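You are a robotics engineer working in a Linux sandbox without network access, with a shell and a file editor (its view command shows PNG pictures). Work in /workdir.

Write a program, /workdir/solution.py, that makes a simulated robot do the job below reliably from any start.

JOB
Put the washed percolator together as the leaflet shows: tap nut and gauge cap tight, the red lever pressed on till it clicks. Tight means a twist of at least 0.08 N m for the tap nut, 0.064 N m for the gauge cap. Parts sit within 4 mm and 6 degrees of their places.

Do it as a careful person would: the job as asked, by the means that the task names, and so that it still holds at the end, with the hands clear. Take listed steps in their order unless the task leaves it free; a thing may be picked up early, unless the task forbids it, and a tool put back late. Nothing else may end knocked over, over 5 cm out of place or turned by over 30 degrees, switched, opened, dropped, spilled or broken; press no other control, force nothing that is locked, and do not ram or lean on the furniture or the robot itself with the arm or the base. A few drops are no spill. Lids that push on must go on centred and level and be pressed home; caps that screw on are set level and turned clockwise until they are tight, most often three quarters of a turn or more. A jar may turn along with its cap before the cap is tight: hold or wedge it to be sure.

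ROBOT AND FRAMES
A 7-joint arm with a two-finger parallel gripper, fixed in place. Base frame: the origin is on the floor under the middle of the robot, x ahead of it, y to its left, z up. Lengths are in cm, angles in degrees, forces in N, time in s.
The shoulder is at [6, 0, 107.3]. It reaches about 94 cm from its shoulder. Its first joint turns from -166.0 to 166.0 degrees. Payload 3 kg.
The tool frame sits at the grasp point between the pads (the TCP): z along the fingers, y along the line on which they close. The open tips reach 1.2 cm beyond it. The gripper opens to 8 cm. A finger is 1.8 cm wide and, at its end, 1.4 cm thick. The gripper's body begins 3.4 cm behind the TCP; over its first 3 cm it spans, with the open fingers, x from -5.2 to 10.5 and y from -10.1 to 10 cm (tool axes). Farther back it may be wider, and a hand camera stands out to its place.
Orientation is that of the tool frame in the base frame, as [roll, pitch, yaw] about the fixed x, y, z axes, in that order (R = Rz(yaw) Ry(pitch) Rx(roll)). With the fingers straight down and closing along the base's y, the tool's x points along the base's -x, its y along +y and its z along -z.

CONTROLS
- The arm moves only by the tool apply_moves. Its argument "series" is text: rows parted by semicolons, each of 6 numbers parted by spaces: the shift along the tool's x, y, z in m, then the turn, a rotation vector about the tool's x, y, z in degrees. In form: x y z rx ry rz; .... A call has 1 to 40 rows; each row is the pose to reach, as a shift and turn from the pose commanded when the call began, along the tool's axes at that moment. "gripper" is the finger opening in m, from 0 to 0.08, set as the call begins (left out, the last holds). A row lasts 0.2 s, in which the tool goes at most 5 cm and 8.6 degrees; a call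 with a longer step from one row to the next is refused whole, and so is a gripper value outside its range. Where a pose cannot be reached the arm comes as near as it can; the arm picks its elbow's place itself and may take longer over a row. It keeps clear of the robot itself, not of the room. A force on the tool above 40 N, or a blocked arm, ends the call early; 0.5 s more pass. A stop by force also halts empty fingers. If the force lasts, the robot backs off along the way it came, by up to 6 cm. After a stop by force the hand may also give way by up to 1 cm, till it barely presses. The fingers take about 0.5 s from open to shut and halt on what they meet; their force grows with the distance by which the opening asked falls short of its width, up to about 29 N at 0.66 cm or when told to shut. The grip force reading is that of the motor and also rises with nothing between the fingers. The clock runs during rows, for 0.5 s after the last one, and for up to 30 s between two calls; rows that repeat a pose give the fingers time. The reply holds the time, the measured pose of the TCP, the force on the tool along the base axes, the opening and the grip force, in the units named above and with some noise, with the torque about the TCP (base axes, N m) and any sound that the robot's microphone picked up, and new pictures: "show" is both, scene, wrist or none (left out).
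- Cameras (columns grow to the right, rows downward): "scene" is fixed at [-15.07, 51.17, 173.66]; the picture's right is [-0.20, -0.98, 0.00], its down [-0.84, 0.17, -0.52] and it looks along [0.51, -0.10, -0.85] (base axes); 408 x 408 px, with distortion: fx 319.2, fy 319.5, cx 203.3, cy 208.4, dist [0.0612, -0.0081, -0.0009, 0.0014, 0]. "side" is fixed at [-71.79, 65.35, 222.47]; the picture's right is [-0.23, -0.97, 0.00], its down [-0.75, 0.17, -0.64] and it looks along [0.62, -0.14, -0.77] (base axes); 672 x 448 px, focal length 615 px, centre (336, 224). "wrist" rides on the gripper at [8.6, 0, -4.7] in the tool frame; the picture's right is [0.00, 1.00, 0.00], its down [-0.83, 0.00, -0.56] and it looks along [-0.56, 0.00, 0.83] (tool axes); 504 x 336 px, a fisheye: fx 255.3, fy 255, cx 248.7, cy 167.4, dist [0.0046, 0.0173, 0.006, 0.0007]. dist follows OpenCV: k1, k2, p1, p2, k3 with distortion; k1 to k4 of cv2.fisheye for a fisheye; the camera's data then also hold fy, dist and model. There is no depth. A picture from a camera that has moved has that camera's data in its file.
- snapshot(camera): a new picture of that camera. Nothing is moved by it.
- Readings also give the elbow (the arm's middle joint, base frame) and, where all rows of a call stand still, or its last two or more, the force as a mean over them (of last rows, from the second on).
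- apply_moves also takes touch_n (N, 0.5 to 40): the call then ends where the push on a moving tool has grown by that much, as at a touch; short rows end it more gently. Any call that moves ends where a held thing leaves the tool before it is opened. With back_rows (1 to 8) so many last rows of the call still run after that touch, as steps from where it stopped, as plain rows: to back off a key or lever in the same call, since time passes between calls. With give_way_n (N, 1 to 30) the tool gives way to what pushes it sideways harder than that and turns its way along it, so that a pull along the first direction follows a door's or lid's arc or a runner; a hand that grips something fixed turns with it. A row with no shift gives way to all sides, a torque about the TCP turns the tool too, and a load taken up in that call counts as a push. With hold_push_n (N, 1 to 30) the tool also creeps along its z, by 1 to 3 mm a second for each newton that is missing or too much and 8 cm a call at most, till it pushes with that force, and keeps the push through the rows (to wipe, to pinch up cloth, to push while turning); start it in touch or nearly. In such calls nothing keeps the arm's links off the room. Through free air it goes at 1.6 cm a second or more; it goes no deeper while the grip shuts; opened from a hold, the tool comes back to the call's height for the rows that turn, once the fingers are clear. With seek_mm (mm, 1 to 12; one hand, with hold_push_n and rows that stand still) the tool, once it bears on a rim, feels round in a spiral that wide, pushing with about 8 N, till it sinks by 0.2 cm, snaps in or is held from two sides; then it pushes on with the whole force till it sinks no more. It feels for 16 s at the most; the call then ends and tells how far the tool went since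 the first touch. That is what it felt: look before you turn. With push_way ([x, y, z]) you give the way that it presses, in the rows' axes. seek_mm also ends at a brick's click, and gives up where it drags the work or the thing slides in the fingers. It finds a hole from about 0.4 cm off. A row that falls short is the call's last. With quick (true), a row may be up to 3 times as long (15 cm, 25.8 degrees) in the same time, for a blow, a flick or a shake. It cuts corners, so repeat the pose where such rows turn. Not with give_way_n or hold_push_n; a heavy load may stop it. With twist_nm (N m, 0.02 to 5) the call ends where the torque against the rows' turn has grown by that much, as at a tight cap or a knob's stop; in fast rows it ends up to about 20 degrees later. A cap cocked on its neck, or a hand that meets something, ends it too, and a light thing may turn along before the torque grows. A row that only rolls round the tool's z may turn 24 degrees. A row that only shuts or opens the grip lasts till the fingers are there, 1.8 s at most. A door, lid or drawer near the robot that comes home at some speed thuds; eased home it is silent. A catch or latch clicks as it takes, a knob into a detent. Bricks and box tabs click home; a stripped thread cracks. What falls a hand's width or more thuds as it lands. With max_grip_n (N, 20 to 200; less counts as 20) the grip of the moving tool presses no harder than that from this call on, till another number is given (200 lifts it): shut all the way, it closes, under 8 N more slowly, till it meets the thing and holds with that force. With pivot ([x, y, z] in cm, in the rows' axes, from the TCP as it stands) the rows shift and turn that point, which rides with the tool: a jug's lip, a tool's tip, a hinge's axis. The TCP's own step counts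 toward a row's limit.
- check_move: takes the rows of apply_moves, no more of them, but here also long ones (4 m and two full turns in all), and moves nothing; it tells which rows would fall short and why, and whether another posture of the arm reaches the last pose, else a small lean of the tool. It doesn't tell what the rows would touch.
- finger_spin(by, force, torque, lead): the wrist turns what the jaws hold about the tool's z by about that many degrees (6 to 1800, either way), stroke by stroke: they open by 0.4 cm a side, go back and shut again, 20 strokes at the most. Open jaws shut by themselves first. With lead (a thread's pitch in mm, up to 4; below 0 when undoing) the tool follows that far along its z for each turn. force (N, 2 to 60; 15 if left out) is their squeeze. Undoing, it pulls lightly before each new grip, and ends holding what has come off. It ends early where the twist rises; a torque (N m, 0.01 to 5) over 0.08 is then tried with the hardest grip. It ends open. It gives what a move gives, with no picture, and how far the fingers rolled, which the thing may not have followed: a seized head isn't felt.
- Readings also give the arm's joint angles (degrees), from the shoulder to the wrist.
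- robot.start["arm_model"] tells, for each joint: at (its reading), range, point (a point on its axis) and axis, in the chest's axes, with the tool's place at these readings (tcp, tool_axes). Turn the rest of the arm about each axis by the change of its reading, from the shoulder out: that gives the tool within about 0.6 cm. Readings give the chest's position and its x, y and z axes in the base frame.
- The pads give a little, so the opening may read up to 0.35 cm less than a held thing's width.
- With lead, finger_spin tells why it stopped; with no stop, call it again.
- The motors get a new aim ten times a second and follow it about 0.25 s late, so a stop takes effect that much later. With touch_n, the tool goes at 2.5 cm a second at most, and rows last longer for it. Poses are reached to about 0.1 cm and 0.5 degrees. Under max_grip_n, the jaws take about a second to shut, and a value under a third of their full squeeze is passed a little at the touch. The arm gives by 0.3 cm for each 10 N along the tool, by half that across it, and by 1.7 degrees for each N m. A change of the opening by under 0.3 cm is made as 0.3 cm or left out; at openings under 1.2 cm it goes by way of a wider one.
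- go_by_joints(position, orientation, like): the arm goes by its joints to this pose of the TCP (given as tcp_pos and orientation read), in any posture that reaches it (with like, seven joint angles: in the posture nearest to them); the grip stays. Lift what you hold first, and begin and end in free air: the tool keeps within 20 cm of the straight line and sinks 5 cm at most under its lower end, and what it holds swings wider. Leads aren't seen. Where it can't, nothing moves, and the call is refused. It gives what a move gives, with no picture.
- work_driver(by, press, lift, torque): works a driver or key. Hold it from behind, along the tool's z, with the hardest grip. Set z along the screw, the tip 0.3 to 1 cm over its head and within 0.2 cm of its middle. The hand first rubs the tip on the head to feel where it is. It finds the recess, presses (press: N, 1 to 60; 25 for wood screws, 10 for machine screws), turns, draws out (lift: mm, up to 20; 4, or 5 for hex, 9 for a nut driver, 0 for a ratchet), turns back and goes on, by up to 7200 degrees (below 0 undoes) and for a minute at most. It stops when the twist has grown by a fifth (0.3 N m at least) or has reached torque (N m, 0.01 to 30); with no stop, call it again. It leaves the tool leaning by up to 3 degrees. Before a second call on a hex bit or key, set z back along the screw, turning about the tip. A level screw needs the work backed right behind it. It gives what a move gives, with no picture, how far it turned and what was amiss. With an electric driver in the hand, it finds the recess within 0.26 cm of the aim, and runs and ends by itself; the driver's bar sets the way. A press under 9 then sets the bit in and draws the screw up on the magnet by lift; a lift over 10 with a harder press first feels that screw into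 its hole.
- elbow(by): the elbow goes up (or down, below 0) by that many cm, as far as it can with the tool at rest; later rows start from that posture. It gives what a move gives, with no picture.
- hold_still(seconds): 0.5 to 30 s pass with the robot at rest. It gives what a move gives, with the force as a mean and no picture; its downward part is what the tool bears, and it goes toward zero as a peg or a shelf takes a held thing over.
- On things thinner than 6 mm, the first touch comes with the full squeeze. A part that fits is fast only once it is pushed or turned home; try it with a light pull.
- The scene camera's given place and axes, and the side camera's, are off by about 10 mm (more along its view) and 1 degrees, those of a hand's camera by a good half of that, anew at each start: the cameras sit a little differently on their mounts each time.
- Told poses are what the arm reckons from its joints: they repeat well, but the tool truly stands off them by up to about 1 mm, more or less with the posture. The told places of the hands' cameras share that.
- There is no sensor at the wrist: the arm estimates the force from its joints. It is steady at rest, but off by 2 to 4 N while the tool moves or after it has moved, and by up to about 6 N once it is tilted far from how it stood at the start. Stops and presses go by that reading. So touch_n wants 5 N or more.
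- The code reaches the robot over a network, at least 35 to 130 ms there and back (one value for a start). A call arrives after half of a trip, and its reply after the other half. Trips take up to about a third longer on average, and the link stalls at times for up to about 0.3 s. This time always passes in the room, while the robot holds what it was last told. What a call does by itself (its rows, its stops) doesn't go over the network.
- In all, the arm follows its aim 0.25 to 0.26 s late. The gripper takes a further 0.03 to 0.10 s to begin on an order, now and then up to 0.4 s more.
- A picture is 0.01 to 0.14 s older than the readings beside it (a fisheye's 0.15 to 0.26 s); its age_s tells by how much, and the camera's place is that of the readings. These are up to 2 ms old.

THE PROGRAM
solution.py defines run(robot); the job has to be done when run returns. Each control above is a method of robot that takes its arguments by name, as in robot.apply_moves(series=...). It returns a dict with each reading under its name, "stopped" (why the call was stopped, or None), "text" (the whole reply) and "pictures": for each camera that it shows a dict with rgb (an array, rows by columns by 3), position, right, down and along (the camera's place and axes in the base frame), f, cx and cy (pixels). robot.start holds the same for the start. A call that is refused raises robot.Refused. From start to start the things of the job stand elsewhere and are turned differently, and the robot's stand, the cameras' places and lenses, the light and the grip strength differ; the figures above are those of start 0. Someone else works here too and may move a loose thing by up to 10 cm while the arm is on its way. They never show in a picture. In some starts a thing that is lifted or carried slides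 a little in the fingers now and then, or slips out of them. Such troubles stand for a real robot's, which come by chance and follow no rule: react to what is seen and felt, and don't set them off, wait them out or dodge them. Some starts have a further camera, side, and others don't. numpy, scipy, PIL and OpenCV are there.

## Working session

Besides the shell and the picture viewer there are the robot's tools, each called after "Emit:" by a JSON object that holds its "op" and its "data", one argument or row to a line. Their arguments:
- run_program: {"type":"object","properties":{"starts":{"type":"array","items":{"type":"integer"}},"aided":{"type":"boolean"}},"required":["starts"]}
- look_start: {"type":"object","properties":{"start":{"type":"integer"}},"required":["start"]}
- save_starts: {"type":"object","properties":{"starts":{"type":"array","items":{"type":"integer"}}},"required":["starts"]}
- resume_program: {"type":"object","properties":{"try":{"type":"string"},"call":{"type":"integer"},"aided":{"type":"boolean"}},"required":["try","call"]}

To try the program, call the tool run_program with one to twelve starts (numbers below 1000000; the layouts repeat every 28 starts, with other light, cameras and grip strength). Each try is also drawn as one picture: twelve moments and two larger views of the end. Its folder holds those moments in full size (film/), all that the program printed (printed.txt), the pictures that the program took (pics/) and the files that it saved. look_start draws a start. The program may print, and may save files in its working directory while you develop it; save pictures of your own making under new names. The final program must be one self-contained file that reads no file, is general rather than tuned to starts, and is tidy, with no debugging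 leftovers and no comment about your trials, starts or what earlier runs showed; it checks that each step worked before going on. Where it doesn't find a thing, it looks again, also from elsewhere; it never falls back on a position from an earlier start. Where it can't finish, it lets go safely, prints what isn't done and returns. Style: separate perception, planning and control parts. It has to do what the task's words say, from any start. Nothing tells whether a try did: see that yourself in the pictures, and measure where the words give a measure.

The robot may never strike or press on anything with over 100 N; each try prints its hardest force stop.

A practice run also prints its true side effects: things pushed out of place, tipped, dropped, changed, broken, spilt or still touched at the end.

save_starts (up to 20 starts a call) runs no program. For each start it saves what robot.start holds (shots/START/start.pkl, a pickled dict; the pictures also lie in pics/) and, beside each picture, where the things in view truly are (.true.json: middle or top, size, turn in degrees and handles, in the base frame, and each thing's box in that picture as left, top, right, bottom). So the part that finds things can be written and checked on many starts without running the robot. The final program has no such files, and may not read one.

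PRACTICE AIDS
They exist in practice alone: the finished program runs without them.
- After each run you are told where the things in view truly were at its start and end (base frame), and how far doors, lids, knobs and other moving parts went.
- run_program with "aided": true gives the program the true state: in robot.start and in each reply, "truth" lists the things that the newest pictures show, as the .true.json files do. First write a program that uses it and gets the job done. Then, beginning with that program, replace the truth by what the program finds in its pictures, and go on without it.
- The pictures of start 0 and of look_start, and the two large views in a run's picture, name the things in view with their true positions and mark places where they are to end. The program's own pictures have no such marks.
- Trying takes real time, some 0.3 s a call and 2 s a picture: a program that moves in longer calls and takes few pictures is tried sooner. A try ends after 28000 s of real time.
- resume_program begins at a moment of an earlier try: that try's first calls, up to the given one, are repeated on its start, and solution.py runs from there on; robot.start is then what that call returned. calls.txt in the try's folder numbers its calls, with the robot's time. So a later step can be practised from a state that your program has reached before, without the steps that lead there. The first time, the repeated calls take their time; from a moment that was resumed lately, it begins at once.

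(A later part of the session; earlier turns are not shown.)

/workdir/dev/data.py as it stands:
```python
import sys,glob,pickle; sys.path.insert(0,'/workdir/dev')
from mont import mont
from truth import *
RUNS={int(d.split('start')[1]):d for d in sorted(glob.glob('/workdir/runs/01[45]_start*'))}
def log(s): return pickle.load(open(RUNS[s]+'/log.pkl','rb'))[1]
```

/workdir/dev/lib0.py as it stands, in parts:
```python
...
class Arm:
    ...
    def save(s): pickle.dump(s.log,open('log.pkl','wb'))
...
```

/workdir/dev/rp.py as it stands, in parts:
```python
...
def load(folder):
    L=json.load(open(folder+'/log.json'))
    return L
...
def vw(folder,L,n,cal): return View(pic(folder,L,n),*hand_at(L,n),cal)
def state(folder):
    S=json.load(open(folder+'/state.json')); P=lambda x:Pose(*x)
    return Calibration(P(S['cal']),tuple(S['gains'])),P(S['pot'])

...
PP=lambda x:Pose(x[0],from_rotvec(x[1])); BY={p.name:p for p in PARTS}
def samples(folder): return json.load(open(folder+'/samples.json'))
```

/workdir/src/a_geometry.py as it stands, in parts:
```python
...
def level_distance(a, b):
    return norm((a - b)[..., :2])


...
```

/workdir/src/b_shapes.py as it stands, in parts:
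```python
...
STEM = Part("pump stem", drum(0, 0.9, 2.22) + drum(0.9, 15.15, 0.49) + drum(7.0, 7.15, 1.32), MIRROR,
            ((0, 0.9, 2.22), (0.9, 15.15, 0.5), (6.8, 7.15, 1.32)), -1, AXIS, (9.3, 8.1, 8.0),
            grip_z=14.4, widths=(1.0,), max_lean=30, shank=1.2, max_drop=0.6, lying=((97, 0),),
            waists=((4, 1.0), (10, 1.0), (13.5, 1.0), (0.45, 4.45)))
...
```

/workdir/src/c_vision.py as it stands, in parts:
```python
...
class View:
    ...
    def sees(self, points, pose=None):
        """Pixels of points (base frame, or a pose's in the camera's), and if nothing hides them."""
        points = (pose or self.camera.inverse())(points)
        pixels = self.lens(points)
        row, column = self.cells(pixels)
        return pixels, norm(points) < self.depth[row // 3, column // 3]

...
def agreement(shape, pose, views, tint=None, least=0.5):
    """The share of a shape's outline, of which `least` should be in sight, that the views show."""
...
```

Emit:
{"op": "run_program", "data": {
  "starts": [1,2,3,4,5,6,7,8],
  "aided": true
}}

```text
start 1: the program ran to its end; ended at 1864 s after 478 calls; force stops 0; side effects: none; picture: runs/042_start1/film.png
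truly, at the start (base frame, cm): percolator middle [48.0, 37.4, 86.3], turned -45.0 degrees; tap plunger middle [9.5, 50.1, 77.2], turned -18.0 degrees; sight tube middle [54.4, 13.4, 83.1], turned -43.0 degrees; pump stem middle [85.6, 34.4, 81.6], turned -139.0 degrees; filter basket middle [68.7, 24.4, 77.3], turned -43.0 degrees; spreader plate middle [66.1, 5.9, 75.8], turned -43.0 degrees; percolator lid middle [27.1, 60.4, 77.4], turned -40.0 degrees; tap nut middle [14.1, 50.4, 75.7], turned -40.0 degrees; tap lever middle [19.4, 46.0, 77.1], turned -40.0 degrees; gauge cap middle [25.2, 42.8, 76.3], turned 89.0 degrees; blue parts tray middle [24.1, 56.7, 74.5], turned -40.0 degrees
truly, at the end (base frame, cm): percolator middle [48.0, 37.3, 86.3], turned -44.0 degrees; tap plunger middle [38.8, 27.8, 85.8], turned 13.0 degrees; sight tube middle [51.2, 26.9, 91.9], turned 2.0 degrees; pump stem middle [12.5, 53.8, 76.3], turned -176.0 degrees; filter basket middle [68.7, 24.4, 77.3], turned -43.0 degrees; spreader plate middle [66.1, 5.9, 75.8], turned -43.0 degrees; percolator lid middle [27.1, 60.4, 77.4], turned -40.0 degrees; tap nut middle [38.8, 27.9, 86.1], turned 46.0 degrees; tap lever middle [38.8, 27.8, 89.4], turned -44.0 degrees; gauge cap middle [51.2, 26.9, 99.2], turned 61.0 degrees; percolator leaflet middle [39.3, 86.7, 87.3], turned -52.0 degrees; blue parts tray middle [24.1, 56.7, 74.5], turned -40.0 degrees
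sight tube: injected drop
pump stem: injected drop
pump stem: the pump stem was not found
pump stem: the pump stem was not found
pump stem: the pump stem was not found
Stopped: the pump stem could not be fitted. Not done: pump stem, filter basket, spreader plate, percolator lid

start 2: the program ran to its end; ended at 1873 s after 456 calls; force stops 0; side effects: none; picture: runs/042_start2/film.png
truly, at the start (base frame, cm): percolator middle [49.6, 39.4, 86.3], turned -44.0 degrees; tap plunger middle [14.3, 51.5, 76.4], turned 42.0 degrees; sight tube middle [61.7, 14.3, 83.1], turned -41.0 degrees; pump stem middle [87.5, 19.8, 82.4], turned -68.0 degrees; filter basket middle [75.6, 25.9, 77.3], turned -41.0 degrees; spreader plate middle [73.7, 7.3, 75.8], turned -41.0 degrees; percolator lid middle [32.7, 64.6, 77.4], turned -45.0 degrees; tap nut middle [18.8, 55.9, 75.7], turned -45.0 degrees; tap lever middle [13.2, 59.7, 75.8], turned 94.0 degrees; gauge cap middle [29.3, 45.3, 76.3], turned -94.0 degrees
truly, at the end (base frame, cm): percolator middle [49.5, 39.2, 86.3], turned -44.0 degrees; tap plunger middle [40.5, 29.7, 85.8], turned 74.0 degrees; sight tube middle [52.9, 28.9, 91.9], turned -11.0 degrees; pump stem middle [76.1, 35.3, 76.1], turned -75.0 degrees; filter basket middle [75.6, 25.9, 77.3], turned -41.0 degrees; spreader plate middle [73.7, 7.3, 75.8], turned -41.0 degrees; percolator lid middle [32.7, 64.6, 77.4], turned -45.0 degrees; tap nut middle [40.5, 29.7, 86.1], turned 41.0 degrees; tap lever middle [40.5, 29.7, 89.4], turned -44.0 degrees; gauge cap middle [52.9, 28.9, 99.2], turned -164.0 degrees; blue parts tray middle [29.3, 61.2, 74.5], turned -45.0 degrees
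sight tube: injected drop
pump stem: injected drop
pump stem: the pump stem was not found
pump stem: the pump stem was not found
pump stem: the pump stem was not found
Stopped: the pump stem could not be fitted. Not done: pump stem, filter basket, spreader plate, percolator lid

start 3: the program ran to its end; ended at 936 s after 371 calls; force stops 0; side effects: none; picture: runs/042_start3/film.png
truly, at the start (base frame, cm): percolator middle [52.4, 2.1, 86.3], turned -90.0 degrees; tap plunger middle [36.7, 38.5, 76.4], turned -156.0 degrees; sight tube middle [45.4, -24.2, 83.1], turned -80.0 degrees; pump stem middle [67.9, -39.4, 82.4], turned 97.0 degrees; filter basket middle [63.5, -24.1, 77.3], turned -80.0 degrees; spreader plate middle [50.2, -37.3, 75.8], turned -80.0 degrees; percolator lid middle [58.0, 36.4, 77.5], turned 84.0 degrees; tap nut middle [42.2, 33.7, 75.7], turned -75.0 degrees; tap lever middle [35.5, 44.9, 74.9], turned -179.0 degrees; gauge cap middle [41.2, 24.7, 76.3], turned -171.0 degrees; teal parts tray middle [56.7, -30.9, 75.9], turned -80.0 degrees
truly, at the end (base frame, cm): percolator middle [52.3, 2.1, 86.3], turned -90.0 degrees; tap plunger middle [39.1, 2.2, 85.8], turned -140.0 degrees; sight tube middle [48.5, 24.4, 75.6], turned 51.0 degrees; pump stem middle [67.9, -39.4, 82.4], turned 97.0 degrees; filter basket middle [63.5, -24.1, 77.3], turned -80.0 degrees; spreader plate middle [50.2, -37.3, 75.8], turned -80.0 degrees; percolator lid middle [58.0, 36.4, 77.4], turned 84.0 degrees; tap nut middle [39.2, 2.2, 86.1], turned 10.0 degrees; tap lever middle [39.1, 2.2, 89.4], turned 90.0 degrees; gauge cap middle [41.3, 24.8, 76.3], turned -171.0 degrees; blue parts tray middle [54.5, 32.6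, 74.5], turned -89.0 degrees
sight tube: injected drop
sight tube: the sight tube is no longer where it was
sight tube: it slid to the finger tips
sight tube: the percolator is no longer where it was
Stopped: the sight tube could not be fitted. Not done: sight tube, gauge cap, pump stem, filter basket, spreader plate, percolator lid

start 4: the program ran to its end; ended at 895 s after 323 calls; force stops 0; side effects: none; picture: runs/042_start4/film.png
truly, at the start (base frame, cm): percolator middle [44.5, 41.0, 86.3], turned -45.0 degrees; tap plunger middle [11.3, 48.0, 76.5], turned 149.0 degrees; sight tube middle [56.3, 15.2, 83.1], turned -35.0 degrees; pump stem middle [79.6, 22.6, 82.4], turned 67.0 degrees; filter basket middle [68.9, 28.1, 77.3], turned -35.0 degrees; spreader plate middle [69.0, 9.4, 75.8], turned -35.0 degrees; percolator lid middle [25.7, 64.6, 77.4], turned -45.0 degrees; tap nut middle [8.9, 58.1, 75.7], turned -42.0 degrees; tap lever middle [3.7, 63.7, 75.7], turned 135.0 degrees; gauge cap middle [19.1, 49.2, 76.3], turned 128.0 degrees; blue parts tray middle [22.3, 61.2, 74.5], turned -45.0 degrees
truly, at the end (base frame, cm): percolator middle [44.5, 40.9, 86.3], turned -45.0 degrees; tap plunger middle [35.2, 31.5, 85.8], turned -180.0 degrees; sight tube middle [47.6, 30.5, 91.9], turned -4.0 degrees; pump stem middle [47.5, 43.9, 89.6], turned 128.0 degrees; filter basket middle [68.9, 28.1, 77.3], turned -35.0 degrees; spreader plate middle [69.0, 9.4, 75.8], turned -35.0 degrees; percolator lid middle [25.7, 64.6, 77.4], turned -45.0 degrees; tap nut middle [35.2, 31.5, 86.1], turned 44.0 degrees; tap lever middle [35.2, 31.5, 89.4], turned -45.0 degrees; gauge cap middle [47.6, 30.4, 99.2], turned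 100.0 degrees; blue parts tray middle [22.3, 61.2, 74.5], turned -45.0 degrees
sight tube: injected drop
pump stem: injected drop
The percolator is put together.

start 5: the program ran to its end; ended at 804 s after 291 calls; force stops 0; side effects: none; picture: runs/042_start5/film.png
truly, at the start (base frame, cm): percolator middle [47.2, 36.4, 86.3], turned -45.0 degrees; tap plunger middle [5.0, 54.1, 76.4], turned -35.0 degrees; sight tube middle [55.2, 14.1, 83.1], turned -45.0 degrees; pump stem middle [86.4, 32.1, 81.6], turned -42.0 degrees; filter basket middle [69.9, 24.6, 77.3], turned -45.0 degrees; spreader plate middle [66.6, 6.2, 75.8], turned -45.0 degrees; percolator lid middle [29.2, 61.0, 77.4], turned -45.0 degrees; tap nut middle [15.3, 52.3, 75.7], turned -45.0 degrees; tap lever middle [8.1, 58.3, 76.1], turned -45.0 degrees; gauge cap middle [26.4, 41.9, 76.3], turned -64.0 degrees; blue parts tray middle [25.8, 57.6, 74.5], turned -45.0 degrees
truly, at the end (base frame, cm): percolator middle [47.2, 36.0, 86.3], turned -44.0 degrees; tap plunger middle [38.1, 26.6, 85.8], turned -49.0 degrees; sight tube middle [50.4, 25.7, 91.9], turned -17.0 degrees; pump stem middle [50.3, 39.2, 89.6], turned -22.0 degrees; filter basket middle [69.9, 24.6, 77.3], turned -45.0 degrees; spreader plate middle [66.6, 6.2, 75.8], turned -45.0 degrees; percolator lid middle [29.2, 61.0, 77.4], turned -45.0 degrees; tap nut middle [38.0, 26.6, 86.1], turned 40.0 degrees; tap lever middle [38.1, 26.6, 89.4], turned -43.0 degrees; gauge cap middle [50.4, 25.6, 99.2], turned -90.0 degrees
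sight tube: injected drop
pump stem: injected drop
The percolator is put together.

start 6: the program ran to its end; ended at 947 s after 345 calls; force stops 0; side effects: none; picture: runs/042_start6/film.png
truly, at the start (base frame, cm): percolator middle [40.7, 37.3, 86.3], turned -43.0 degrees; tap plunger middle [2.7, 56.0, 77.2], turned -37.0 degrees; sight tube middle [48.1, 14.1, 83.1], turned -45.0 degrees; pump stem middle [68.4, 37.7, 81.6], turned -116.0 degrees; filter basket middle [62.8, 24.6, 77.3], turned -45.0 degrees; spreader plate middle [59.5, 6.2, 75.8], turned -45.0 degrees; percolator lid middle [20.4, 62.6, 77.4], turned -37.0 degrees; tap nut middle [5.9, 50.6, 75.7], turned -108.0 degrees; tap lever middle [13.3, 45.5, 75.8], turned 106.0 degrees; gauge cap middle [13.0, 36.5, 75.5], turned 138.0 degrees; blue parts tray middle [17.5, 58.8, 74.5], turned -37.0 degrees
truly, at the end (base frame, cm): percolator middle [40.6, 37.1, 86.3], turned -42.0 degrees; tap plunger middle [31.7, 27.3, 85.8], turned -25.0 degrees; sight tube middle [44.2, 26.8, 91.9], turned 3.0 degrees; pump stem middle [43.5, 40.3, 89.6], turned -96.0 degrees; filter basket middle [62.8, 24.6, 77.3], turned -45.0 degrees; spreader plate middle [59.5, 6.2, 75.8], turned -45.0 degrees; percolator lid middle [20.4, 62.6, 77.4], turned -37.0 degrees; tap nut middle [31.8, 27.4, 86.1], turned -30.0 degrees; tap lever middle [31.7, 27.3, 89.4], turned -42.0 degrees; gauge cap middle [44.2, 26.8, 99.2], turned 106.0 degrees
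pump stem: injected drop
The percolator is put together.

start 7: the program ran to its end; ended at 1979 s after 946 calls; force stops 0; side effects: none; picture: runs/042_start7/film.png
truly, at the start (base frame, cm): percolator middle [44.5, 33.9, 86.3], turned -45.0 degrees; tap plunger middle [5.1, 47.2, 76.4], turned 10.0 degrees; sight tube middle [53.8, 11.4, 83.1], turned -45.0 degrees; pump stem middle [79.2, 10.0, 82.4], turned 71.0 degrees; filter basket middle [68.4, 21.9, 77.3], turned -45.0 degrees; spreader plate middle [65.3, 3.5, 75.8], turned -45.0 degrees; percolator lid middle [22.1, 60.4, 77.4], turned 41.0 degrees; tap nut middle [8.1, 53.3, 75.7], turned -55.0 degrees; tap lever middle [11.1, 46.8, 75.7], turned 1.0 degrees; gauge cap middle [15.7, 42.3, 76.3], turned -55.0 degrees; teal parts tray middle [66.9, 12.5, 75.9], turned -45.0 degrees
truly, at the end (base frame, cm): percolator middle [45.0, 31.9, 86.3], turned -42.0 degrees; tap plunger middle [36.2, 22.1, 85.8], turned 32.0 degrees; sight tube middle [29.2, 34.1, 74.6], turned -119.0 degrees; pump stem middle [47.9, 35.2, 89.6], turned -163.0 degrees; filter basket middle [68.4, 21.9, 77.3], turned -45.0 degrees; spreader plate middle [65.3, 3.5, 75.8], turned -45.0 degrees; percolator lid middle [22.1, 60.4, 77.4], turned 41.0 degrees; tap nut middle [36.2, 22.1, 86.1], turned 33.0 degrees; tap lever middle [36.2, 22.1, 89.4], turned -41.0 degrees; gauge cap middle [48.6, 21.6, 99.2], turned -69.0 degrees
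sight tube: injected drop
sight tube: the sight tube was not found
sight tube: the sight tube was not found
sight tube: the sight tube was not found
gauge cap: it does not go on
gauge cap: it does not go on
gauge cap: it does not go on
gauge cap: the fingers lost it
pump stem: injected drop
pump stem: it does not go on
pump stem: it does not go on
The percolator is put together.

start 8: the program ran to its end; ended at 985 s after 344 calls; force stops 0; side effects: none; picture: runs/042_start8/film.png
truly, at the start (base frame, cm): percolator middle [48.7, 31.2, 86.3], turned -44.0 degrees; tap plunger middle [15.1, 58.5, 77.2], turned 74.0 degrees; sight tube middle [59.0, 9.1, 83.1], turned -47.0 degrees; pump stem middle [89.9, 24.4, 81.6], turned 8.0 degrees; filter basket middle [74.0, 19.1, 77.3], turned -47.0 degrees; spreader plate middle [70.2, 0.8, 75.8], turned -47.0 degrees; percolator lid middle [32.0, 58.0, 77.4], turned -53.0 degrees; tap nut middle [15.7, 49.2, 75.7], turned 11.0 degrees; tap lever middle [12.4, 54.4, 75.7], turned -9.0 degrees; gauge cap middle [24.9, 40.7, 76.3], turned -53.0 degrees
truly, at the end (base frame, cm): percolator middle [48.7, 30.8, 86.3], turned -46.0 degrees; tap plunger middle [39.2, 21.7, 85.8], turned 90.0 degrees; sight tube middle [48.2, 21.1, 74.6], turned 48.0 degrees; pump stem middle [90.3, 29.3, 75.4], turned -56.0 degrees; filter basket middle [74.0, 19.1, 77.3], turned -47.0 degrees; spreader plate middle [70.2, 0.8, 75.8], turned -47.0 degrees; percolator lid middle [32.0, 58.0, 77.4], turned -53.0 degrees; tap nut middle [39.2, 21.7, 86.1], turned 95.0 degrees; tap lever middle [39.2, 21.7, 89.4], turned 135.0 degrees; gauge cap middle [51.6, 20.3, 99.2], turned -82.0 degrees; blue parts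 tray middle [28.1, 55.1, 74.5], turned -53.0 degrees
sight tube: injected drop
sight tube: there is no way to take it
sight tube: there is no way to take it
sight tube: there is no way to take it
pump stem: injected drop
pump stem: there is no way to take it
pump stem: there is no way to take it
pump stem: there is no way to take it
Stopped: the pump stem could not be fitted. Not done: sight tube, pump stem, filter basket, spreader plate, percolator lid
```

```bash
cd /workdir; grep -h cpu runs/042*/trace.txt runs/040*/trace.txt runs/038_start7*/trace.txt | tr '\n' ' '; echo; for s in 1 2; do echo == $s; awk '/INJECT pump/{f=1} f' runs/042_start$s/trace.txt | grep -v '^ *#' | cut -c1-170 | head -42; done
```

```text
cpu 1080 cpu 1131 cpu 220 cpu 129 cpu 193 cpu 205 cpu 341 cpu 239 cpu 2933 cpu 178 cpu 152 cpu 230 cpu 185 cpu 156 cpu 171 
== 1
   INJECT pump stem [-12.82 25.69 26.59] t0.3 y164 #246
   !! aim injected drop
  !! attempt injected drop
 > recover  #248
  = search pump stem 2v q0.68 [-15.33 24.99 2.14] t96.7 y-165 truth [-22.6 22.9] z-2.3 t97
  = search pump stem 2v q0.63 [-15.28 25.00 2.49] t97.2 y-164 truth [-22.6 22.9] z-2.3 t97
  = plan_transfer none
  > rearrange pump stem #257
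   = tray_spots 8
   = plan_transfer none
   = plan_transfer none
   = plan_transfer none
   = plan_transfer 9.8 [-15.72 24.88 2.46] t147.2 y-140 2.1 [19.55 -30.27 3.14] t147.2 y-82
   > pick pump stem #261
    = confirm [0.05 0.08 -0.00]
    = sight_held q0.17 [-0.39 0.02 -0.23] lean 126.9 side 0.0 was [-0.38 -0.00 -0.25] lean 126.9 side 0.0 dz2.33 t97/96
  = search pump stem 2v q0.50 [19.33 -29.71 3.10] t96.0 y-105 truth [17.4 -37.0] z-1.0 t96
  = search pump stem 2v q0.48 [19.24 -29.72 2.99] t95.7 y-106 truth [17.4 -37.0] z-1.0 t96
  = search pump stem 2v q0.51 [19.33 -29.75 3.12] t96.1 y-105 truth [17.4 -37.0] z-1.0 t96
  = search pump stem 2v q0.40 [1.85 19.35 3.86] t102.3 y-60 truth [17.4 -37.0] z-1.0 t96
  = search pump stem 2v q0.42 [26.38 8.74 2.58] t91.6 y-0 truth [17.4 -37.0] z-1.0 t96
  = search pump stem 2v q0.59 [-13.91 -42.34 2.44] t99.4 y93 truth [17.4 -37.0] z-1.0 t96
  = search pump stem 2v q0.32 [-14.00 -42.65 3.35] t99.2 y89 truth [17.4 -37.0] z-1.0 t96
  = search pump stem 2v q0.51 [19.32 -29.70 3.11] t95.9 y-105 truth [17.4 -37.0] z-1.0 t96
  = search pump stem 3v q0.49 [19.20 -29.60 3.04] t95.5 y-105 truth [17.4 -37.0] z-1.0 t96
  = search pump stem 2v q0.50 [19.31 -29.69 3.14] t96.0 y-105 truth [17.4 -37.0] z-1.0 t96
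  = search pump stem 3v q0.35 [14.80 15.86 2.40] t97.1 y-90 truth [17.4 -37.0] z-1.0 t96
  = search pump stem 3v q0.35 [22.59 -15.53 0.65] t90.1 y-175 truth [17.4 -37.0] z-1.0 t96
  = search pump stem 3v q0.53 [19.27 -29.66 3.00] t95.8 y-105 truth [17.4 -37.0] z-1.0 t96
  = search pump stem 2v q0.49 [19.33 -29.74 3.12] t95.9 y-105 truth [17.4 -37.0] z-1.0 t96
  = search pump stem 2v q0.35 [-14.93 -46.24 2.63] t100.7 y90 truth [17.4 -37.0] z-1.0 t96
  !! attempt the pump stem was not found
 > recover  #344
  = search pump stem 2v q0.44 [19.27 -29.70 2.95] t95.8 y-105 truth [17.4 -37.0] z-1.0 t96
  = search pump stem 2v q0.44 [8.32 15.87 2.20] t98.7 y-88 truth [17.4 -37.0] z-1.0 t96
  = search pump stem 2v q0.41 [-3.20 -18.07 2.81] t94.5 y95 truth [17.4 -37.0] z-1.0 t96
  = search pump stem 2v q0.59 [-14.12 -42.48 2.28] t99.5 y93 truth [17.4 -37.0] z-1.0 t96
  = search pump stem 2v q0.30 [-14.40 -41.89 3.19] t103.2 y89 truth [17.4 -37.0] z-1.0 t96
  = search pump stem 2v q0.49 [19.32 -29.76 3.07] t95.8 y-105 truth [17.4 -37.0] z-1.0 t96
  = search pump stem 3v q0.51 [19.24 -29.65 3.04] t95.8 y-105 truth [17.4 -37.0] z-1.0 t96
  = search pump stem 2v q0.50 [19.35 -29.75 3.14] t96.2 y-105 truth [17.4 -37.0] z-1.0 t96
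  = search pump stem 3v q0.38 [-0.97 18.67 0.98] t93.0 y-106 truth [17.4 -37.0] z-1.0 t96
== 2
   INJECT pump stem [-3.02 17.66 26.64] t0.2 y112 #275
   !! aim injected drop
  !! attempt injected drop
 > recover  #277
  = follow_pot [-0.01 -0.11 0.00] t0.0 y0
  = search_seat pump stem 2v q0.43 [0.01 0.14 7.76] t0.9 y-0 truth [-11.1 22.1] z-0.6 t91
  = search pump stem 2v q0.36 [-10.47 22.41 2.68] t100.6 y-122 truth [-11.1 22.1] z-0.6 t91
  = search pump stem 2v q0.66 [-4.68 18.06 2.24] t90.6 y148 truth [-11.1 22.1] z-0.6 t91
  = search pump stem 2v q0.45 [-4.58 18.01 2.40] t95.5 y149 truth [-11.1 22.1] z-0.6 t91
  = search pump stem 2v q0.49 [7.74 -16.22 3.08] t97.7 y88 truth [-11.1 22.1] z-0.6 t91
  = search pump stem 2v q0.32 [9.73 -1.13 2.26] t96.5 y-104 truth [-11.1 22.1] z-0.6 t91
  = search pump stem 2v q0.43 [23.60 -16.82 3.31] t99.9 y176 truth [-11.1 22.1] z-0.6 t91
  = search pump stem 3v q0.39 [-10.53 22.13 3.41] t98.9 y-122 truth [-11.1 22.1] z-0.6 t91
  = search pump stem 3v q0.62 [-4.66 18.13 2.26] t90.8 y148 truth [-11.1 22.1] z-0.6 t91
  = search pump stem 2v q0.45 [-4.60 18.00 2.36] t95.4 y149 truth [-11.1 22.1] z-0.6 t91
  = search pump stem 3v q0.39 [-5.64 18.61 2.00] t92.8 y-35 truth [-11.1 22.1] z-0.6 t91
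  = search pump stem 3v q0.42 [-12.30 -15.96 3.06] t99.1 y-99 truth [-11.1 22.1] z-0.6 t91
  !! attempt the pump stem was not found
 > recover  #336
  = follow_pot [0.00 -0.03 0.00] t0.0 y0
  = search_seat pump stem 2v q0.41 [0.04 0.12 7.91] t0.6 y-0 truth [-11.0 22.1] z-0.6 t91
  = search pump stem 2v q0.37 [-10.03 22.05 3.07] t97.3 y-123 truth [-11.0 22.1] z-0.6 t91
  = search pump stem 2v q0.70 [-4.62 18.12 2.20] t90.3 y148 truth [-11.0 22.1] z-0.6 t91
  = search pump stem 2v q0.49 [-4.62 18.02 2.23] t90.8 y148 truth [-11.0 22.1] z-0.6 t91
  = search pump stem 2v q0.50 [25.06 9.87 2.92] t101.2 y-2 truth [-11.0 22.1] z-0.6 t91
  = search pump stem 2v q0.25 [40.25 7.50 2.23] t94.4 y175 truth [-11.0 22.1] z-0.6 t91
  = search pump stem 2v q0.44 [23.64 -16.65 2.84] t99.7 y177 truth [-11.0 22.1] z-0.6 t91
  = search pump stem 3v q0.37 [-10.72 22.52 2.51] t98.3 y-122 truth [-11.0 22.1] z-0.6 t91
  = search pump stem 3v q0.59 [-4.61 18.09 2.27] t90.5 y148 truth [-11.0 22.1] z-0.6 t91
  = search pump stem 2v q0.43 [-5.25 18.18 1.02] t85.7 y147 truth [-11.0 22.1] z-0.6 t91
  = search pump stem 3v q0.35 [-5.58 18.83 2.03] t94.0 y-42 truth [-11.0 22.1] z-0.6 t91
  = search pump stem 3v q0.46 [-11.86 -15.04 3.21] t97.6 y-100 truth [-11.0 22.1] z-0.6 t91
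  = search pump stem 2v q0.36 [-15.05 -16.02 2.97] t95.4 y-82 truth [-11.0 22.1] z-0.6 t91
  !! attempt the pump stem was not found
 > recover  #397
  = follow_pot [0.01 0.01 0.00] t0.0 y0
  = search_seat pump stem 2v q0.44 [0.59 0.62 8.95] t0.6 y-0 truth [-11.0 22.1] z-0.6 t91
  = search pump stem 2v q0.35 [-9.98 22.03 3.18] t97.4 y-123 truth [-11.0 22.1] z-0.6 t91
  = search pump stem 2v q0.67 [-4.59 18.07 2.29] t90.9 y148 truth [-11.0 22.1] z-0.6 t91
  = search pump stem 2v q0.53 [-4.67 18.02 2.25] t90.8 y148 truth [-11.0 22.1] z-0.6 t91
  = search pump stem 2v q0.52 [25.27 8.79 4.00] t101.0 y-1 truth [-11.0 22.1] z-0.6 t91
  = search pump stem 2v q0.28 [26.97 12.18 2.72] t94.9 y-26 truth [-11.0 22.1] z-0.6 t91
```

```bash
cd /workdir; sed -n 17,40p dev/v0.py; cat > dev/t18.py <<'E'
exec(open('/workdir/dev/rp.py').read())
ims=[]
for f,k in (('042_start1',3),('042_start2',2)):
    f='runs/'+f; L=load(f); cal,pot=state(f)
    S=[s for s in samples(f) if s['kind']=='search' and s['part']=='pump stem' and s['truth'][2]>80 and level_distance(PP(s['pose'])(STEM.middle),np.array(s['truth'][0]))<1.2]
    s=S[k if k==3 else 1]; P=PP(s['pose']); print(f,s['q'],s['ns'])
    for n in s['ns']:
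        v=vw(f,L,n,cal)
        print('  tint %.2f none %.2f'%(agreement(STEM.shape,P,[v],STEM.tint),agreement(STEM.shape,P,[v])))
        px=v.sees(P(STEM.middle)[None])[0][0]
        im=np.clip(v.rgb,0,255).astype(np.uint8); ims.append(im)
Image.fromarray(np.vstack([np.hstack(ims[:2]),np.hstack(ims[2:4])])).save('view/t18.png')
E
timeout 550 python3 dev/t18.py
```

```text
    return views(s,tags,Calibration(Pose(cp,cR),g)),Pose(p,R)
def overlay(v,items,centre=None,half=None,size=300,gain=1.,mask=False):
    im=np.clip(v.rgb,0,255).astype(np.uint8)
    if mask: im[v.depth.repeat(3,0).repeat(3,1)[:336,:504]<50]//=2
    if centre is None: M=np.array([[size/336,0,0],[0,size/336,0.]]); dims=(int(size*1.5),size)
    else:
        q=v.camera.inverse()(centre); c=v.lens(q); k=size/(2*half*255/norm(q)); M=np.array([[k,0,size/2-k*c[0]],[0,k,size/2-k*c[1]]]); dims=(size,size)
    im=cv2.warpAffine(im,M,dims,flags=cv2.INTER_CUBIC); im=(255*(im/255.)**(1/gain)).astype(np.uint8)
    for shape,pose in items:
        rel=v.camera.inverse()@pose; e=shape.outline(rel.inverse().p); px,seen=v.sees(e['point'],rel)
        for u,ok in zip(px@M[:,:2].T+M[:,2],seen):
            if abs(u).max()<1e4: cv2.circle(im,(int(u[0]*8),int(u[1]*8)),5,(0,255,0) if ok else (255,0,255),-1,cv2.LINE_AA,3)
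    return im
def section(v,pose,rmax,z0,z1,px=60,gain=1.):
    s=unit(np.cross(pose.axis,v.camera.p-pose.p)); r=np.arange(-rmax,rmax,1/px); z=np.arange(z1,z0,-1/px)
    q=v.lens(v.camera.inverse()(pose.p+r[None,:,None]*s+z[:,None,None]*pose.axis)).astype(np.float32)
    im=cv2.remap(np.clip(v.rgb,0,255).astype(np.uint8),q,None,cv2.INTER_CUBIC); im=(255*(im/255.)**(1/gain)).astype(np.uint8)
    for k in range(int(np.ceil(z0)),int(z1)+1):
        y=int((z1-k)*px); cv2.putText(im,str(k),(0,y),0,.4,(255,255,0))
        for j in np.arange(-int(rmax),int(rmax)+.1,.5): cv2.circle(im,(int((j+rmax)*px),y),1,(0,255,0),-1)
    return im
runs/042_start1 0.483 [280, 282]
  tint 0.48 none 0.75
  tint 0.48 none 0.65
runs/042_start2 0.447 [292, 294]
  tint 0.27 none 0.27
  tint 0.63 none 0.71
```

View /workdir/view/t18.png

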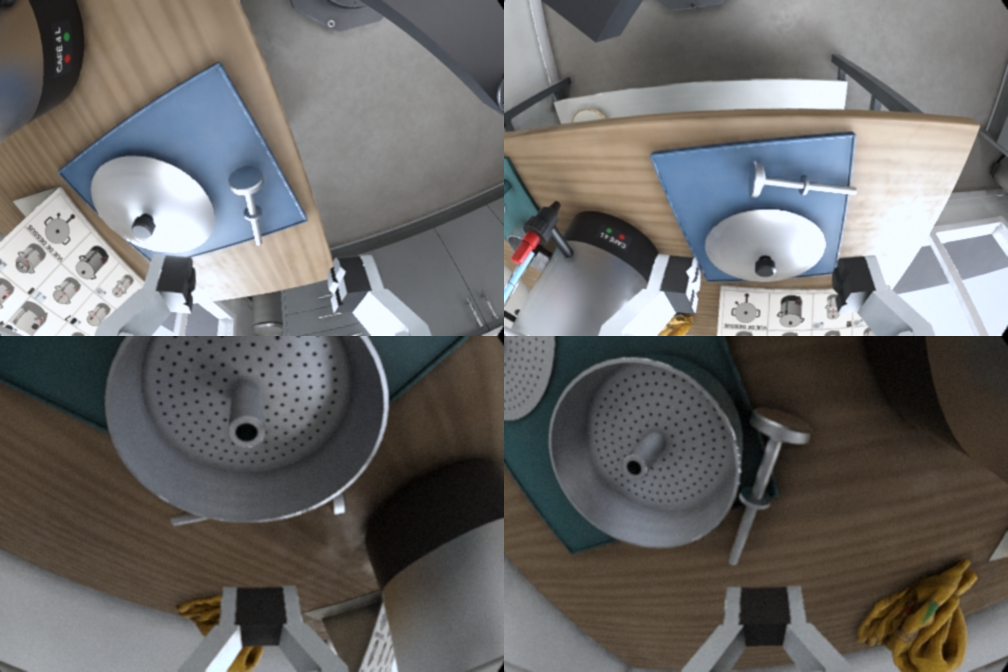

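```bash
cd /workdir; for s in 3 7 8; do echo == $s; awk '/INJECT sight/{f=1} f' runs/042_start$s/trace.txt | grep -v '^ *#.*go_by' | grep -v 'gripper=' | cut -c1-150 | head -$([ $s = 3 ] && echo 75 || echo 14); done; awk '/INJECT pump/{f=1} f' runs/042_start8/trace.txt | grep -v '^ *#' | cut -c1-150 | head -8
```

```text
== 3
   INJECT sight tube [9.47 10.43 26.45] t0.2 y178 #204
   !! aim injected drop
  !! attempt injected drop
 > recover  #206
  = follow_pot [0.14 -0.00 -0.00] t0.0 y-0
  = search_seat sight tube 2v q0.18 [9.24 9.61 10.77] t1.9 y0 truth [15.5 -14.5] z-0.1 t96
  = search sight tube 2v q0.37 [1.55 20.15 1.38] t90.9 y10 truth [15.5 -14.5] z-0.1 t96
  = search sight tube 2v q0.35 [13.66 43.80 1.08] t90.9 y-80 truth [15.5 -14.5] z-0.1 t96
  = search sight tube 2v q0.72 [12.71 -6.83 0.97] t85.6 y-70 truth [15.5 -14.5] z-0.1 t96
  = search sight tube 2v q0.81 [12.62 -6.91 0.60] t82.9 y-70 truth [15.5 -14.5] z-0.1 t96
  = plan_transfer none
  > rearrange sight tube #227
   = tray_spots 8
   = plan_transfer 1.1 [15.47 -14.64 1.62] t180.0 y-86 1.6 [8.02 -21.99 2.43] t180.0 y-86
   > pick sight tube #231
    = confirm [0.08 -0.03 0.00]
    #238 641s apply_ touch_n=8 [15.37 -14.60 1.58] F [0 1 0] w2.41 
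    = sight_held q0.56 [-8.23 0.06 0.85] lean 83.1 side -0.0 was [-8.23 -0.00 0.95] lean 83.1 side 0.0 dz0.10 t96/83
   #243 650s apply_ touch_n=8 [8.00 -21.93 2.51] F [0 0 -1] w1.10 
  = search sight tube 2v q0.75 [13.85 -27.92 1.54] t89.4 y135 truth [8.1 -22.0] z0.7 t89
  = plan_transfer none
  > rearrange sight tube #249
   = tray_spots 8
   = plan_transfer none
   = plan_transfer 0.2 [7.99 -22.04 2.38] t180.0 y-86 2.2 [13.00 -30.00 2.25] t180.0 y-86
   > pick sight tube #253
    = confirm [0.02 0.02 -0.00]
    #257 682s apply_ touch_n=8 [7.88 -22.11 2.42] F [1 1 -0] w2.29 
    = sight_held q0.76 [8.33 0.09 0.96] lean -89.1 side -0.0 was [8.33 0.00 0.90] lean -89.3 side 0.0 dz0.19 t89/89
   #262 694s apply_ touch_n=8 [12.99 -29.99 2.35] F [0 1 2] w1.07 
  = search sight tube 2v q0.67 [15.12 -38.12 1.28] t89.3 y105 truth [13.0 -29.9] z0.7 t90
  = plan_transfer none
  > rearrange sight tube #268
   = tray_spots 8
   = plan_transfer none
   = plan_transfer 0.5 [12.98 -30.10 2.13] t180.0 y-86 2.2 [8.02 -21.99 2.25] t180.0 y-86
   > pick sight tube #272
    !! confirm the sight tube is no longer where it was
    !! pick the sight tube is no longer where it was
   !! rearrange the sight tube is no longer where it was
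  !! attempt the sight tube is no longer where it was
 > recover  #275
  = search sight tube 2v none truth [10.7 -34.6] z0.8 t90
  = search sight tube 2v q0.65 [12.75 -42.88 1.25] t89.0 y105 truth [10.7 -34.6] z0.8 t90
  = search sight tube 2v q0.63 [13.06 -43.43 1.53] t89.5 y105 truth [10.7 -34.6] z0.8 t90
  = plan_transfer none
  > rearrange sight tube #288
   = tray_spots 8
   = plan_transfer none
   = plan_transfer 1.4 [12.04 -39.56 2.38] t180.0 y-86 2.4 [10.86 -27.28 2.25] t180.0 y-86
   > pick sight tube #292
    = confirm [-0.02 -0.00 -0.00]
    #299 767s apply_ touch_n=8 [12.08 -39.53 2.43] F [1 0 0] w2.26 
    = sight_held q0.53 [-4.03 0.07 0.96] lean 89.9 side -0.0 was [-4.03 -0.00 0.88] lean 89.7 side 0.0 dz0.10 t90/90
   #304 781s apply_ touch_n=8 [10.79 -27.34 2.41] F [0 1 0] w1.07 
  = search sight tube 2v q0.70 [9.23 -24.63 1.51] t90.5 y-60 truth [13.4 -31.7] z0.8 t90
  = plan_transfer 1.6 [17.18 -38.52 2.40] t132.0 y120 1.3 [9.81 10.55 25.79] t137.5 y-105
  > pick sight tube #310
   = confirm [-0.04 -0.15 -0.00]
   #317 812s apply_ touch_n=8 [17.27 -38.53 2.65] F [1 0 2] w2.26 TOUCH
   = sight_held q0.77 [9.86 0.04 12.86] lean -42.2 side -0.0 was [9.95 0.00 12.79] lean -42.4 side 0.0 dz-0.01 t90/90
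  #322 820s apply_ touch_n=8 [17.29 -38.57 2.66] F [1 -1 -0] w1.07 
  !! attempt it slid to the finger tips
 > recover  #324
  = search sight tube 2v q0.69 [17.41 -39.10 1.24] t89.1 y119 truth [13.5 -31.7] z0.7 t90
  = plan_transfer none
  > rearrange sight tube #329
   = tray_spots 8
   = plan_transfer none
   = plan_transfer 0.5 [13.40 -31.84 2.08] t180.0 y-86 2.3 [8.02 -21.99 2.25] t180.0 y-86
   > pick sight tube #333
    = confirm [-0.13 -0.00 0.00]
    #340 856s apply_ touch_n=8 [13.53 -31.85 2.09] F [1 -1 -0] w2.29 
    = sight_held q0.65 [-8.28 0.07 0.84] lean 89.1 side -0.0 was [-8.28 0.00 0.85] lean 89.1 side 0.0 dz-0.08 t90/89
   #345 869s apply_ touch_n=8 [8.08 -22.02 2.34] F [1 -0 2] w1.10 
== 7
   INJECT sight tube [9.68 10.28 26.14] t0.2 y148 #202
   !! aim injected drop
  !! attempt injected drop
 > recover  #204
  = follow_pot [0.04 0.01 0.00] t0.0 y-0
  = search_seat sight tube 2v q0.19 [9.32 9.64 9.62] t0.9 y0 truth [8.9 0.7] z24.2 t90
  = search sight tube 2v q0.27 [4.95 18.02 1.33] t90.7 y-0 truth [8.9 0.7] z24.2 t90
  = search sight tube 2v q0.46 [19.95 18.07 0.14] t89.3 y180 truth [8.9 0.7] z24.2 t90
  = search sight tube 2v q0.33 [3.18 17.98 1.60] t93.5 y1 truth [8.9 0.7] z24.2 t90
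  = search sight tube 2v q0.26 [21.44 17.97 1.11] t89.0 y180 truth [8.9 0.7] z24.2 t90
  = search sight tube 2v none truth [8.9 0.7] z24.2 t90
  = search sight tube 3v q0.24 [18.45 18.14 0.87] t90.3 y180 truth [8.9 0.7] z24.2 t90
  = search sight tube 3v q0.39 [3.34 43.67 0.75] t90.3 y-1 truth [8.9 0.7] z24.2 t90
  = search sight tube 3v q0.31 [20.54 17.95 1.27] t90.0 y180 truth [8.9 0.7] z24.2 t90
== 8
   INJECT sight tube [11.32 18.28 13.34] t0.3 y160 #206
   !! aim injected drop
  !! attempt injected drop
 > recover  #208
  = follow_pot [0.04 -0.03 -0.00] t0.0 y-0
  = search_seat sight tube 2v q0.13 [9.51 9.45 10.42] t0.5 y0 truth [11.8 6.7] z-0.1 t90
  = search sight tube 2v q0.78 [12.08 -1.53 0.53] t89.9 y92 truth [11.8 6.7] z-0.1 t90
  = search sight tube 2v q0.83 [11.64 14.94 0.73] t90.6 y-88 truth [11.8 6.7] z-0.1 t90
  = plan_transfer none
  > rearrange sight tube #223
   = tray_spots 8
   = plan_transfer none
   = plan_transfer none
   = plan_transfer none
   INJECT pump stem [-14.12 30.08 23.52] t0.3 y150 #299
   !! aim injected drop
  !! attempt injected drop
 > recover  #301
  = search pump stem 2v q0.67 [-16.67 30.22 2.31] t96.2 y179 truth [-24.2 30.4] z-2.6 t97
  = search pump stem 2v q0.64 [-16.67 30.10 2.54] t96.8 y179 truth [-24.2 30.4] z-2.6 t97
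  = plan_transfer none
  > rearrange pump stem #310
```

```bash
cd /workdir; cat dev/t11.py | head -30; for r in $(ls runs | cut -c1-3 | uniq | tail -22); do n=$(ls -d runs/${r}_* | wc -l); echo -n "$r($n): "; cat runs/${r}_*/printed.txt | grep -i 'slipped' | cut -d: -f1 | sort | uniq -c | tr '\n' ' ' | tr -s ' '; echo; done
```

```text
import glob,re,os
for f in sorted(glob.glob('runs/0[12]*/trace.txt')+glob.glob('runs/03*/trace.txt')):
    L=open(f).read().split('\n'); part=None; out=[]; tg=None
    for l in L:
        m=re.search(r'> fit (.*) #',l)
        if m: part=m.group(1).split()[-1]
        m=re.search(r'#\d+ (\d+)s apply_ gripper=0 (\[.*?\])',l)
        if m: tg=int(m.group(1)); pg=m.group(2)
        m=re.search(r'sight_held q(\S+) \[(.*?)\] lean (\S+) .* was \[(.*?)\] lean (\S+).* dz(\S+)',l)
        if m:
            a=[float(x) for x in m.group(2).split()]; b=[float(x) for x in m.group(4).split()]
            d=sum((x-y)**2 for x,y in zip(a,b))**.5
            if d>0.35: out.append('slide %s %.1f'%(part,d))
        m=re.search(r'#\d+ (\d+)s \S+ .*?(\[.*?\]).*left the tool',l)
        if m: out.append('OUT %s +%ds z%s'%(part,int(m.group(1))-tg,m.group(2).split()[-1][:-1]))
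    if out: print(f.split('/')[1],'; '.join(out))
021(6):  1 spreader plate 
022(4):  1 tap lever 
023(10):  2 pump stem 5 spreader plate 1 tap lever 
024(1): 
025(12):  4 pump stem 1 sight tube 
026(1): 
027(1): 
028(1): 
029(1): 
030(1): 
031(1):  1 pump stem 
032(8):  2 pump stem 
033(6):  1 spreader plate 
034(1): 
035(1): 
036(1): 
037(1): 
038(12):  2 filter basket 2 percolator lid 4 pump stem 1 sight tube 1 spreader plate 6 tap lever 1 tap plunger 
039(1): 
040(1): 
041(1): 
042(8): 
```

```bash
cd /workdir; python3 dev/t11.py | grep -E '^0(23|25|32|33|38)' | cut -c1-200; grep -A14 'left the tool' runs/038_*/trace.txt runs/025_*/trace.txt -h | grep -A6 -i 'search.*sight tube' | grep 'search.*sight' | head -6 | cut -c1-150
```

```text
023_start12 OUT stem +1s z20.28
023_start15 OUT lever +6s z6.30
023_start17 OUT plate +2s z7.21; OUT plate +5s z27.52
023_start18 OUT stem +11s z24.88; OUT plate +5s z20.44
023_start21 OUT plate +2s z7.64
023_start25 OUT plate +6s z31.04
025_start26 slide stem 1.7; OUT stem +10s z25.83
025_start28 slide lever 0.4; OUT tube +2s z21.77; OUT stem +10s z27.62
025_start33 OUT stem +6s z27.89
025_start47 OUT stem +1s z19.14
032_start0 OUT stem +2s z19.22; slide plate 0.7
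032_start5 slide lever 0.7
032_start9 OUT stem +1s z26.06
033_start12 slide lever 1.5; OUT plate +2s z7.60
033_start18 slide stem 1.9
033_start26 slide plate 0.5
038_start58 OUT lever +5s z23.81
038_start60 OUT lever +1s z6.47; OUT lever +7s z6.19; slide lever 0.7; OUT stem +8s z39.61
038_start64 OUT basket +1s z10.27
038_start66 OUT plate +2s z7.68
038_start70 OUT plunger +2s z10.06
038_start72 OUT lever +5s z6.36; OUT stem +11s z26.79; OUT basket +2s z10.56; OUT lid +3s z15.32
038_start75 OUT stem +1s z18.71
038_start76 slide lever 1.5
038_start78 OUT lever +2s z9.52; OUT lever +2s z9.41; OUT lid +4s z20.64
038_start80 OUT tube +1s z21.45; OUT stem +7s z39.87
  = search sight tube 2v q0.64 [15.74 27.91 0.44] t0.0 y135 truth [15.7 27.9] z0.8 t0
  = search sight tube 2v q0.72 [15.74 27.93 0.79] t0.2 y135 truth [15.7 27.9] z0.8 t0
  = search sight tube 2v q0.65 [16.82 22.59 1.07] t0.6 y135 truth [16.8 22.4] z0.8 t0
  = search sight tube 2v q0.73 [16.86 22.51 0.90] t0.2 y135 truth [16.8 22.4] z0.8 t0
```

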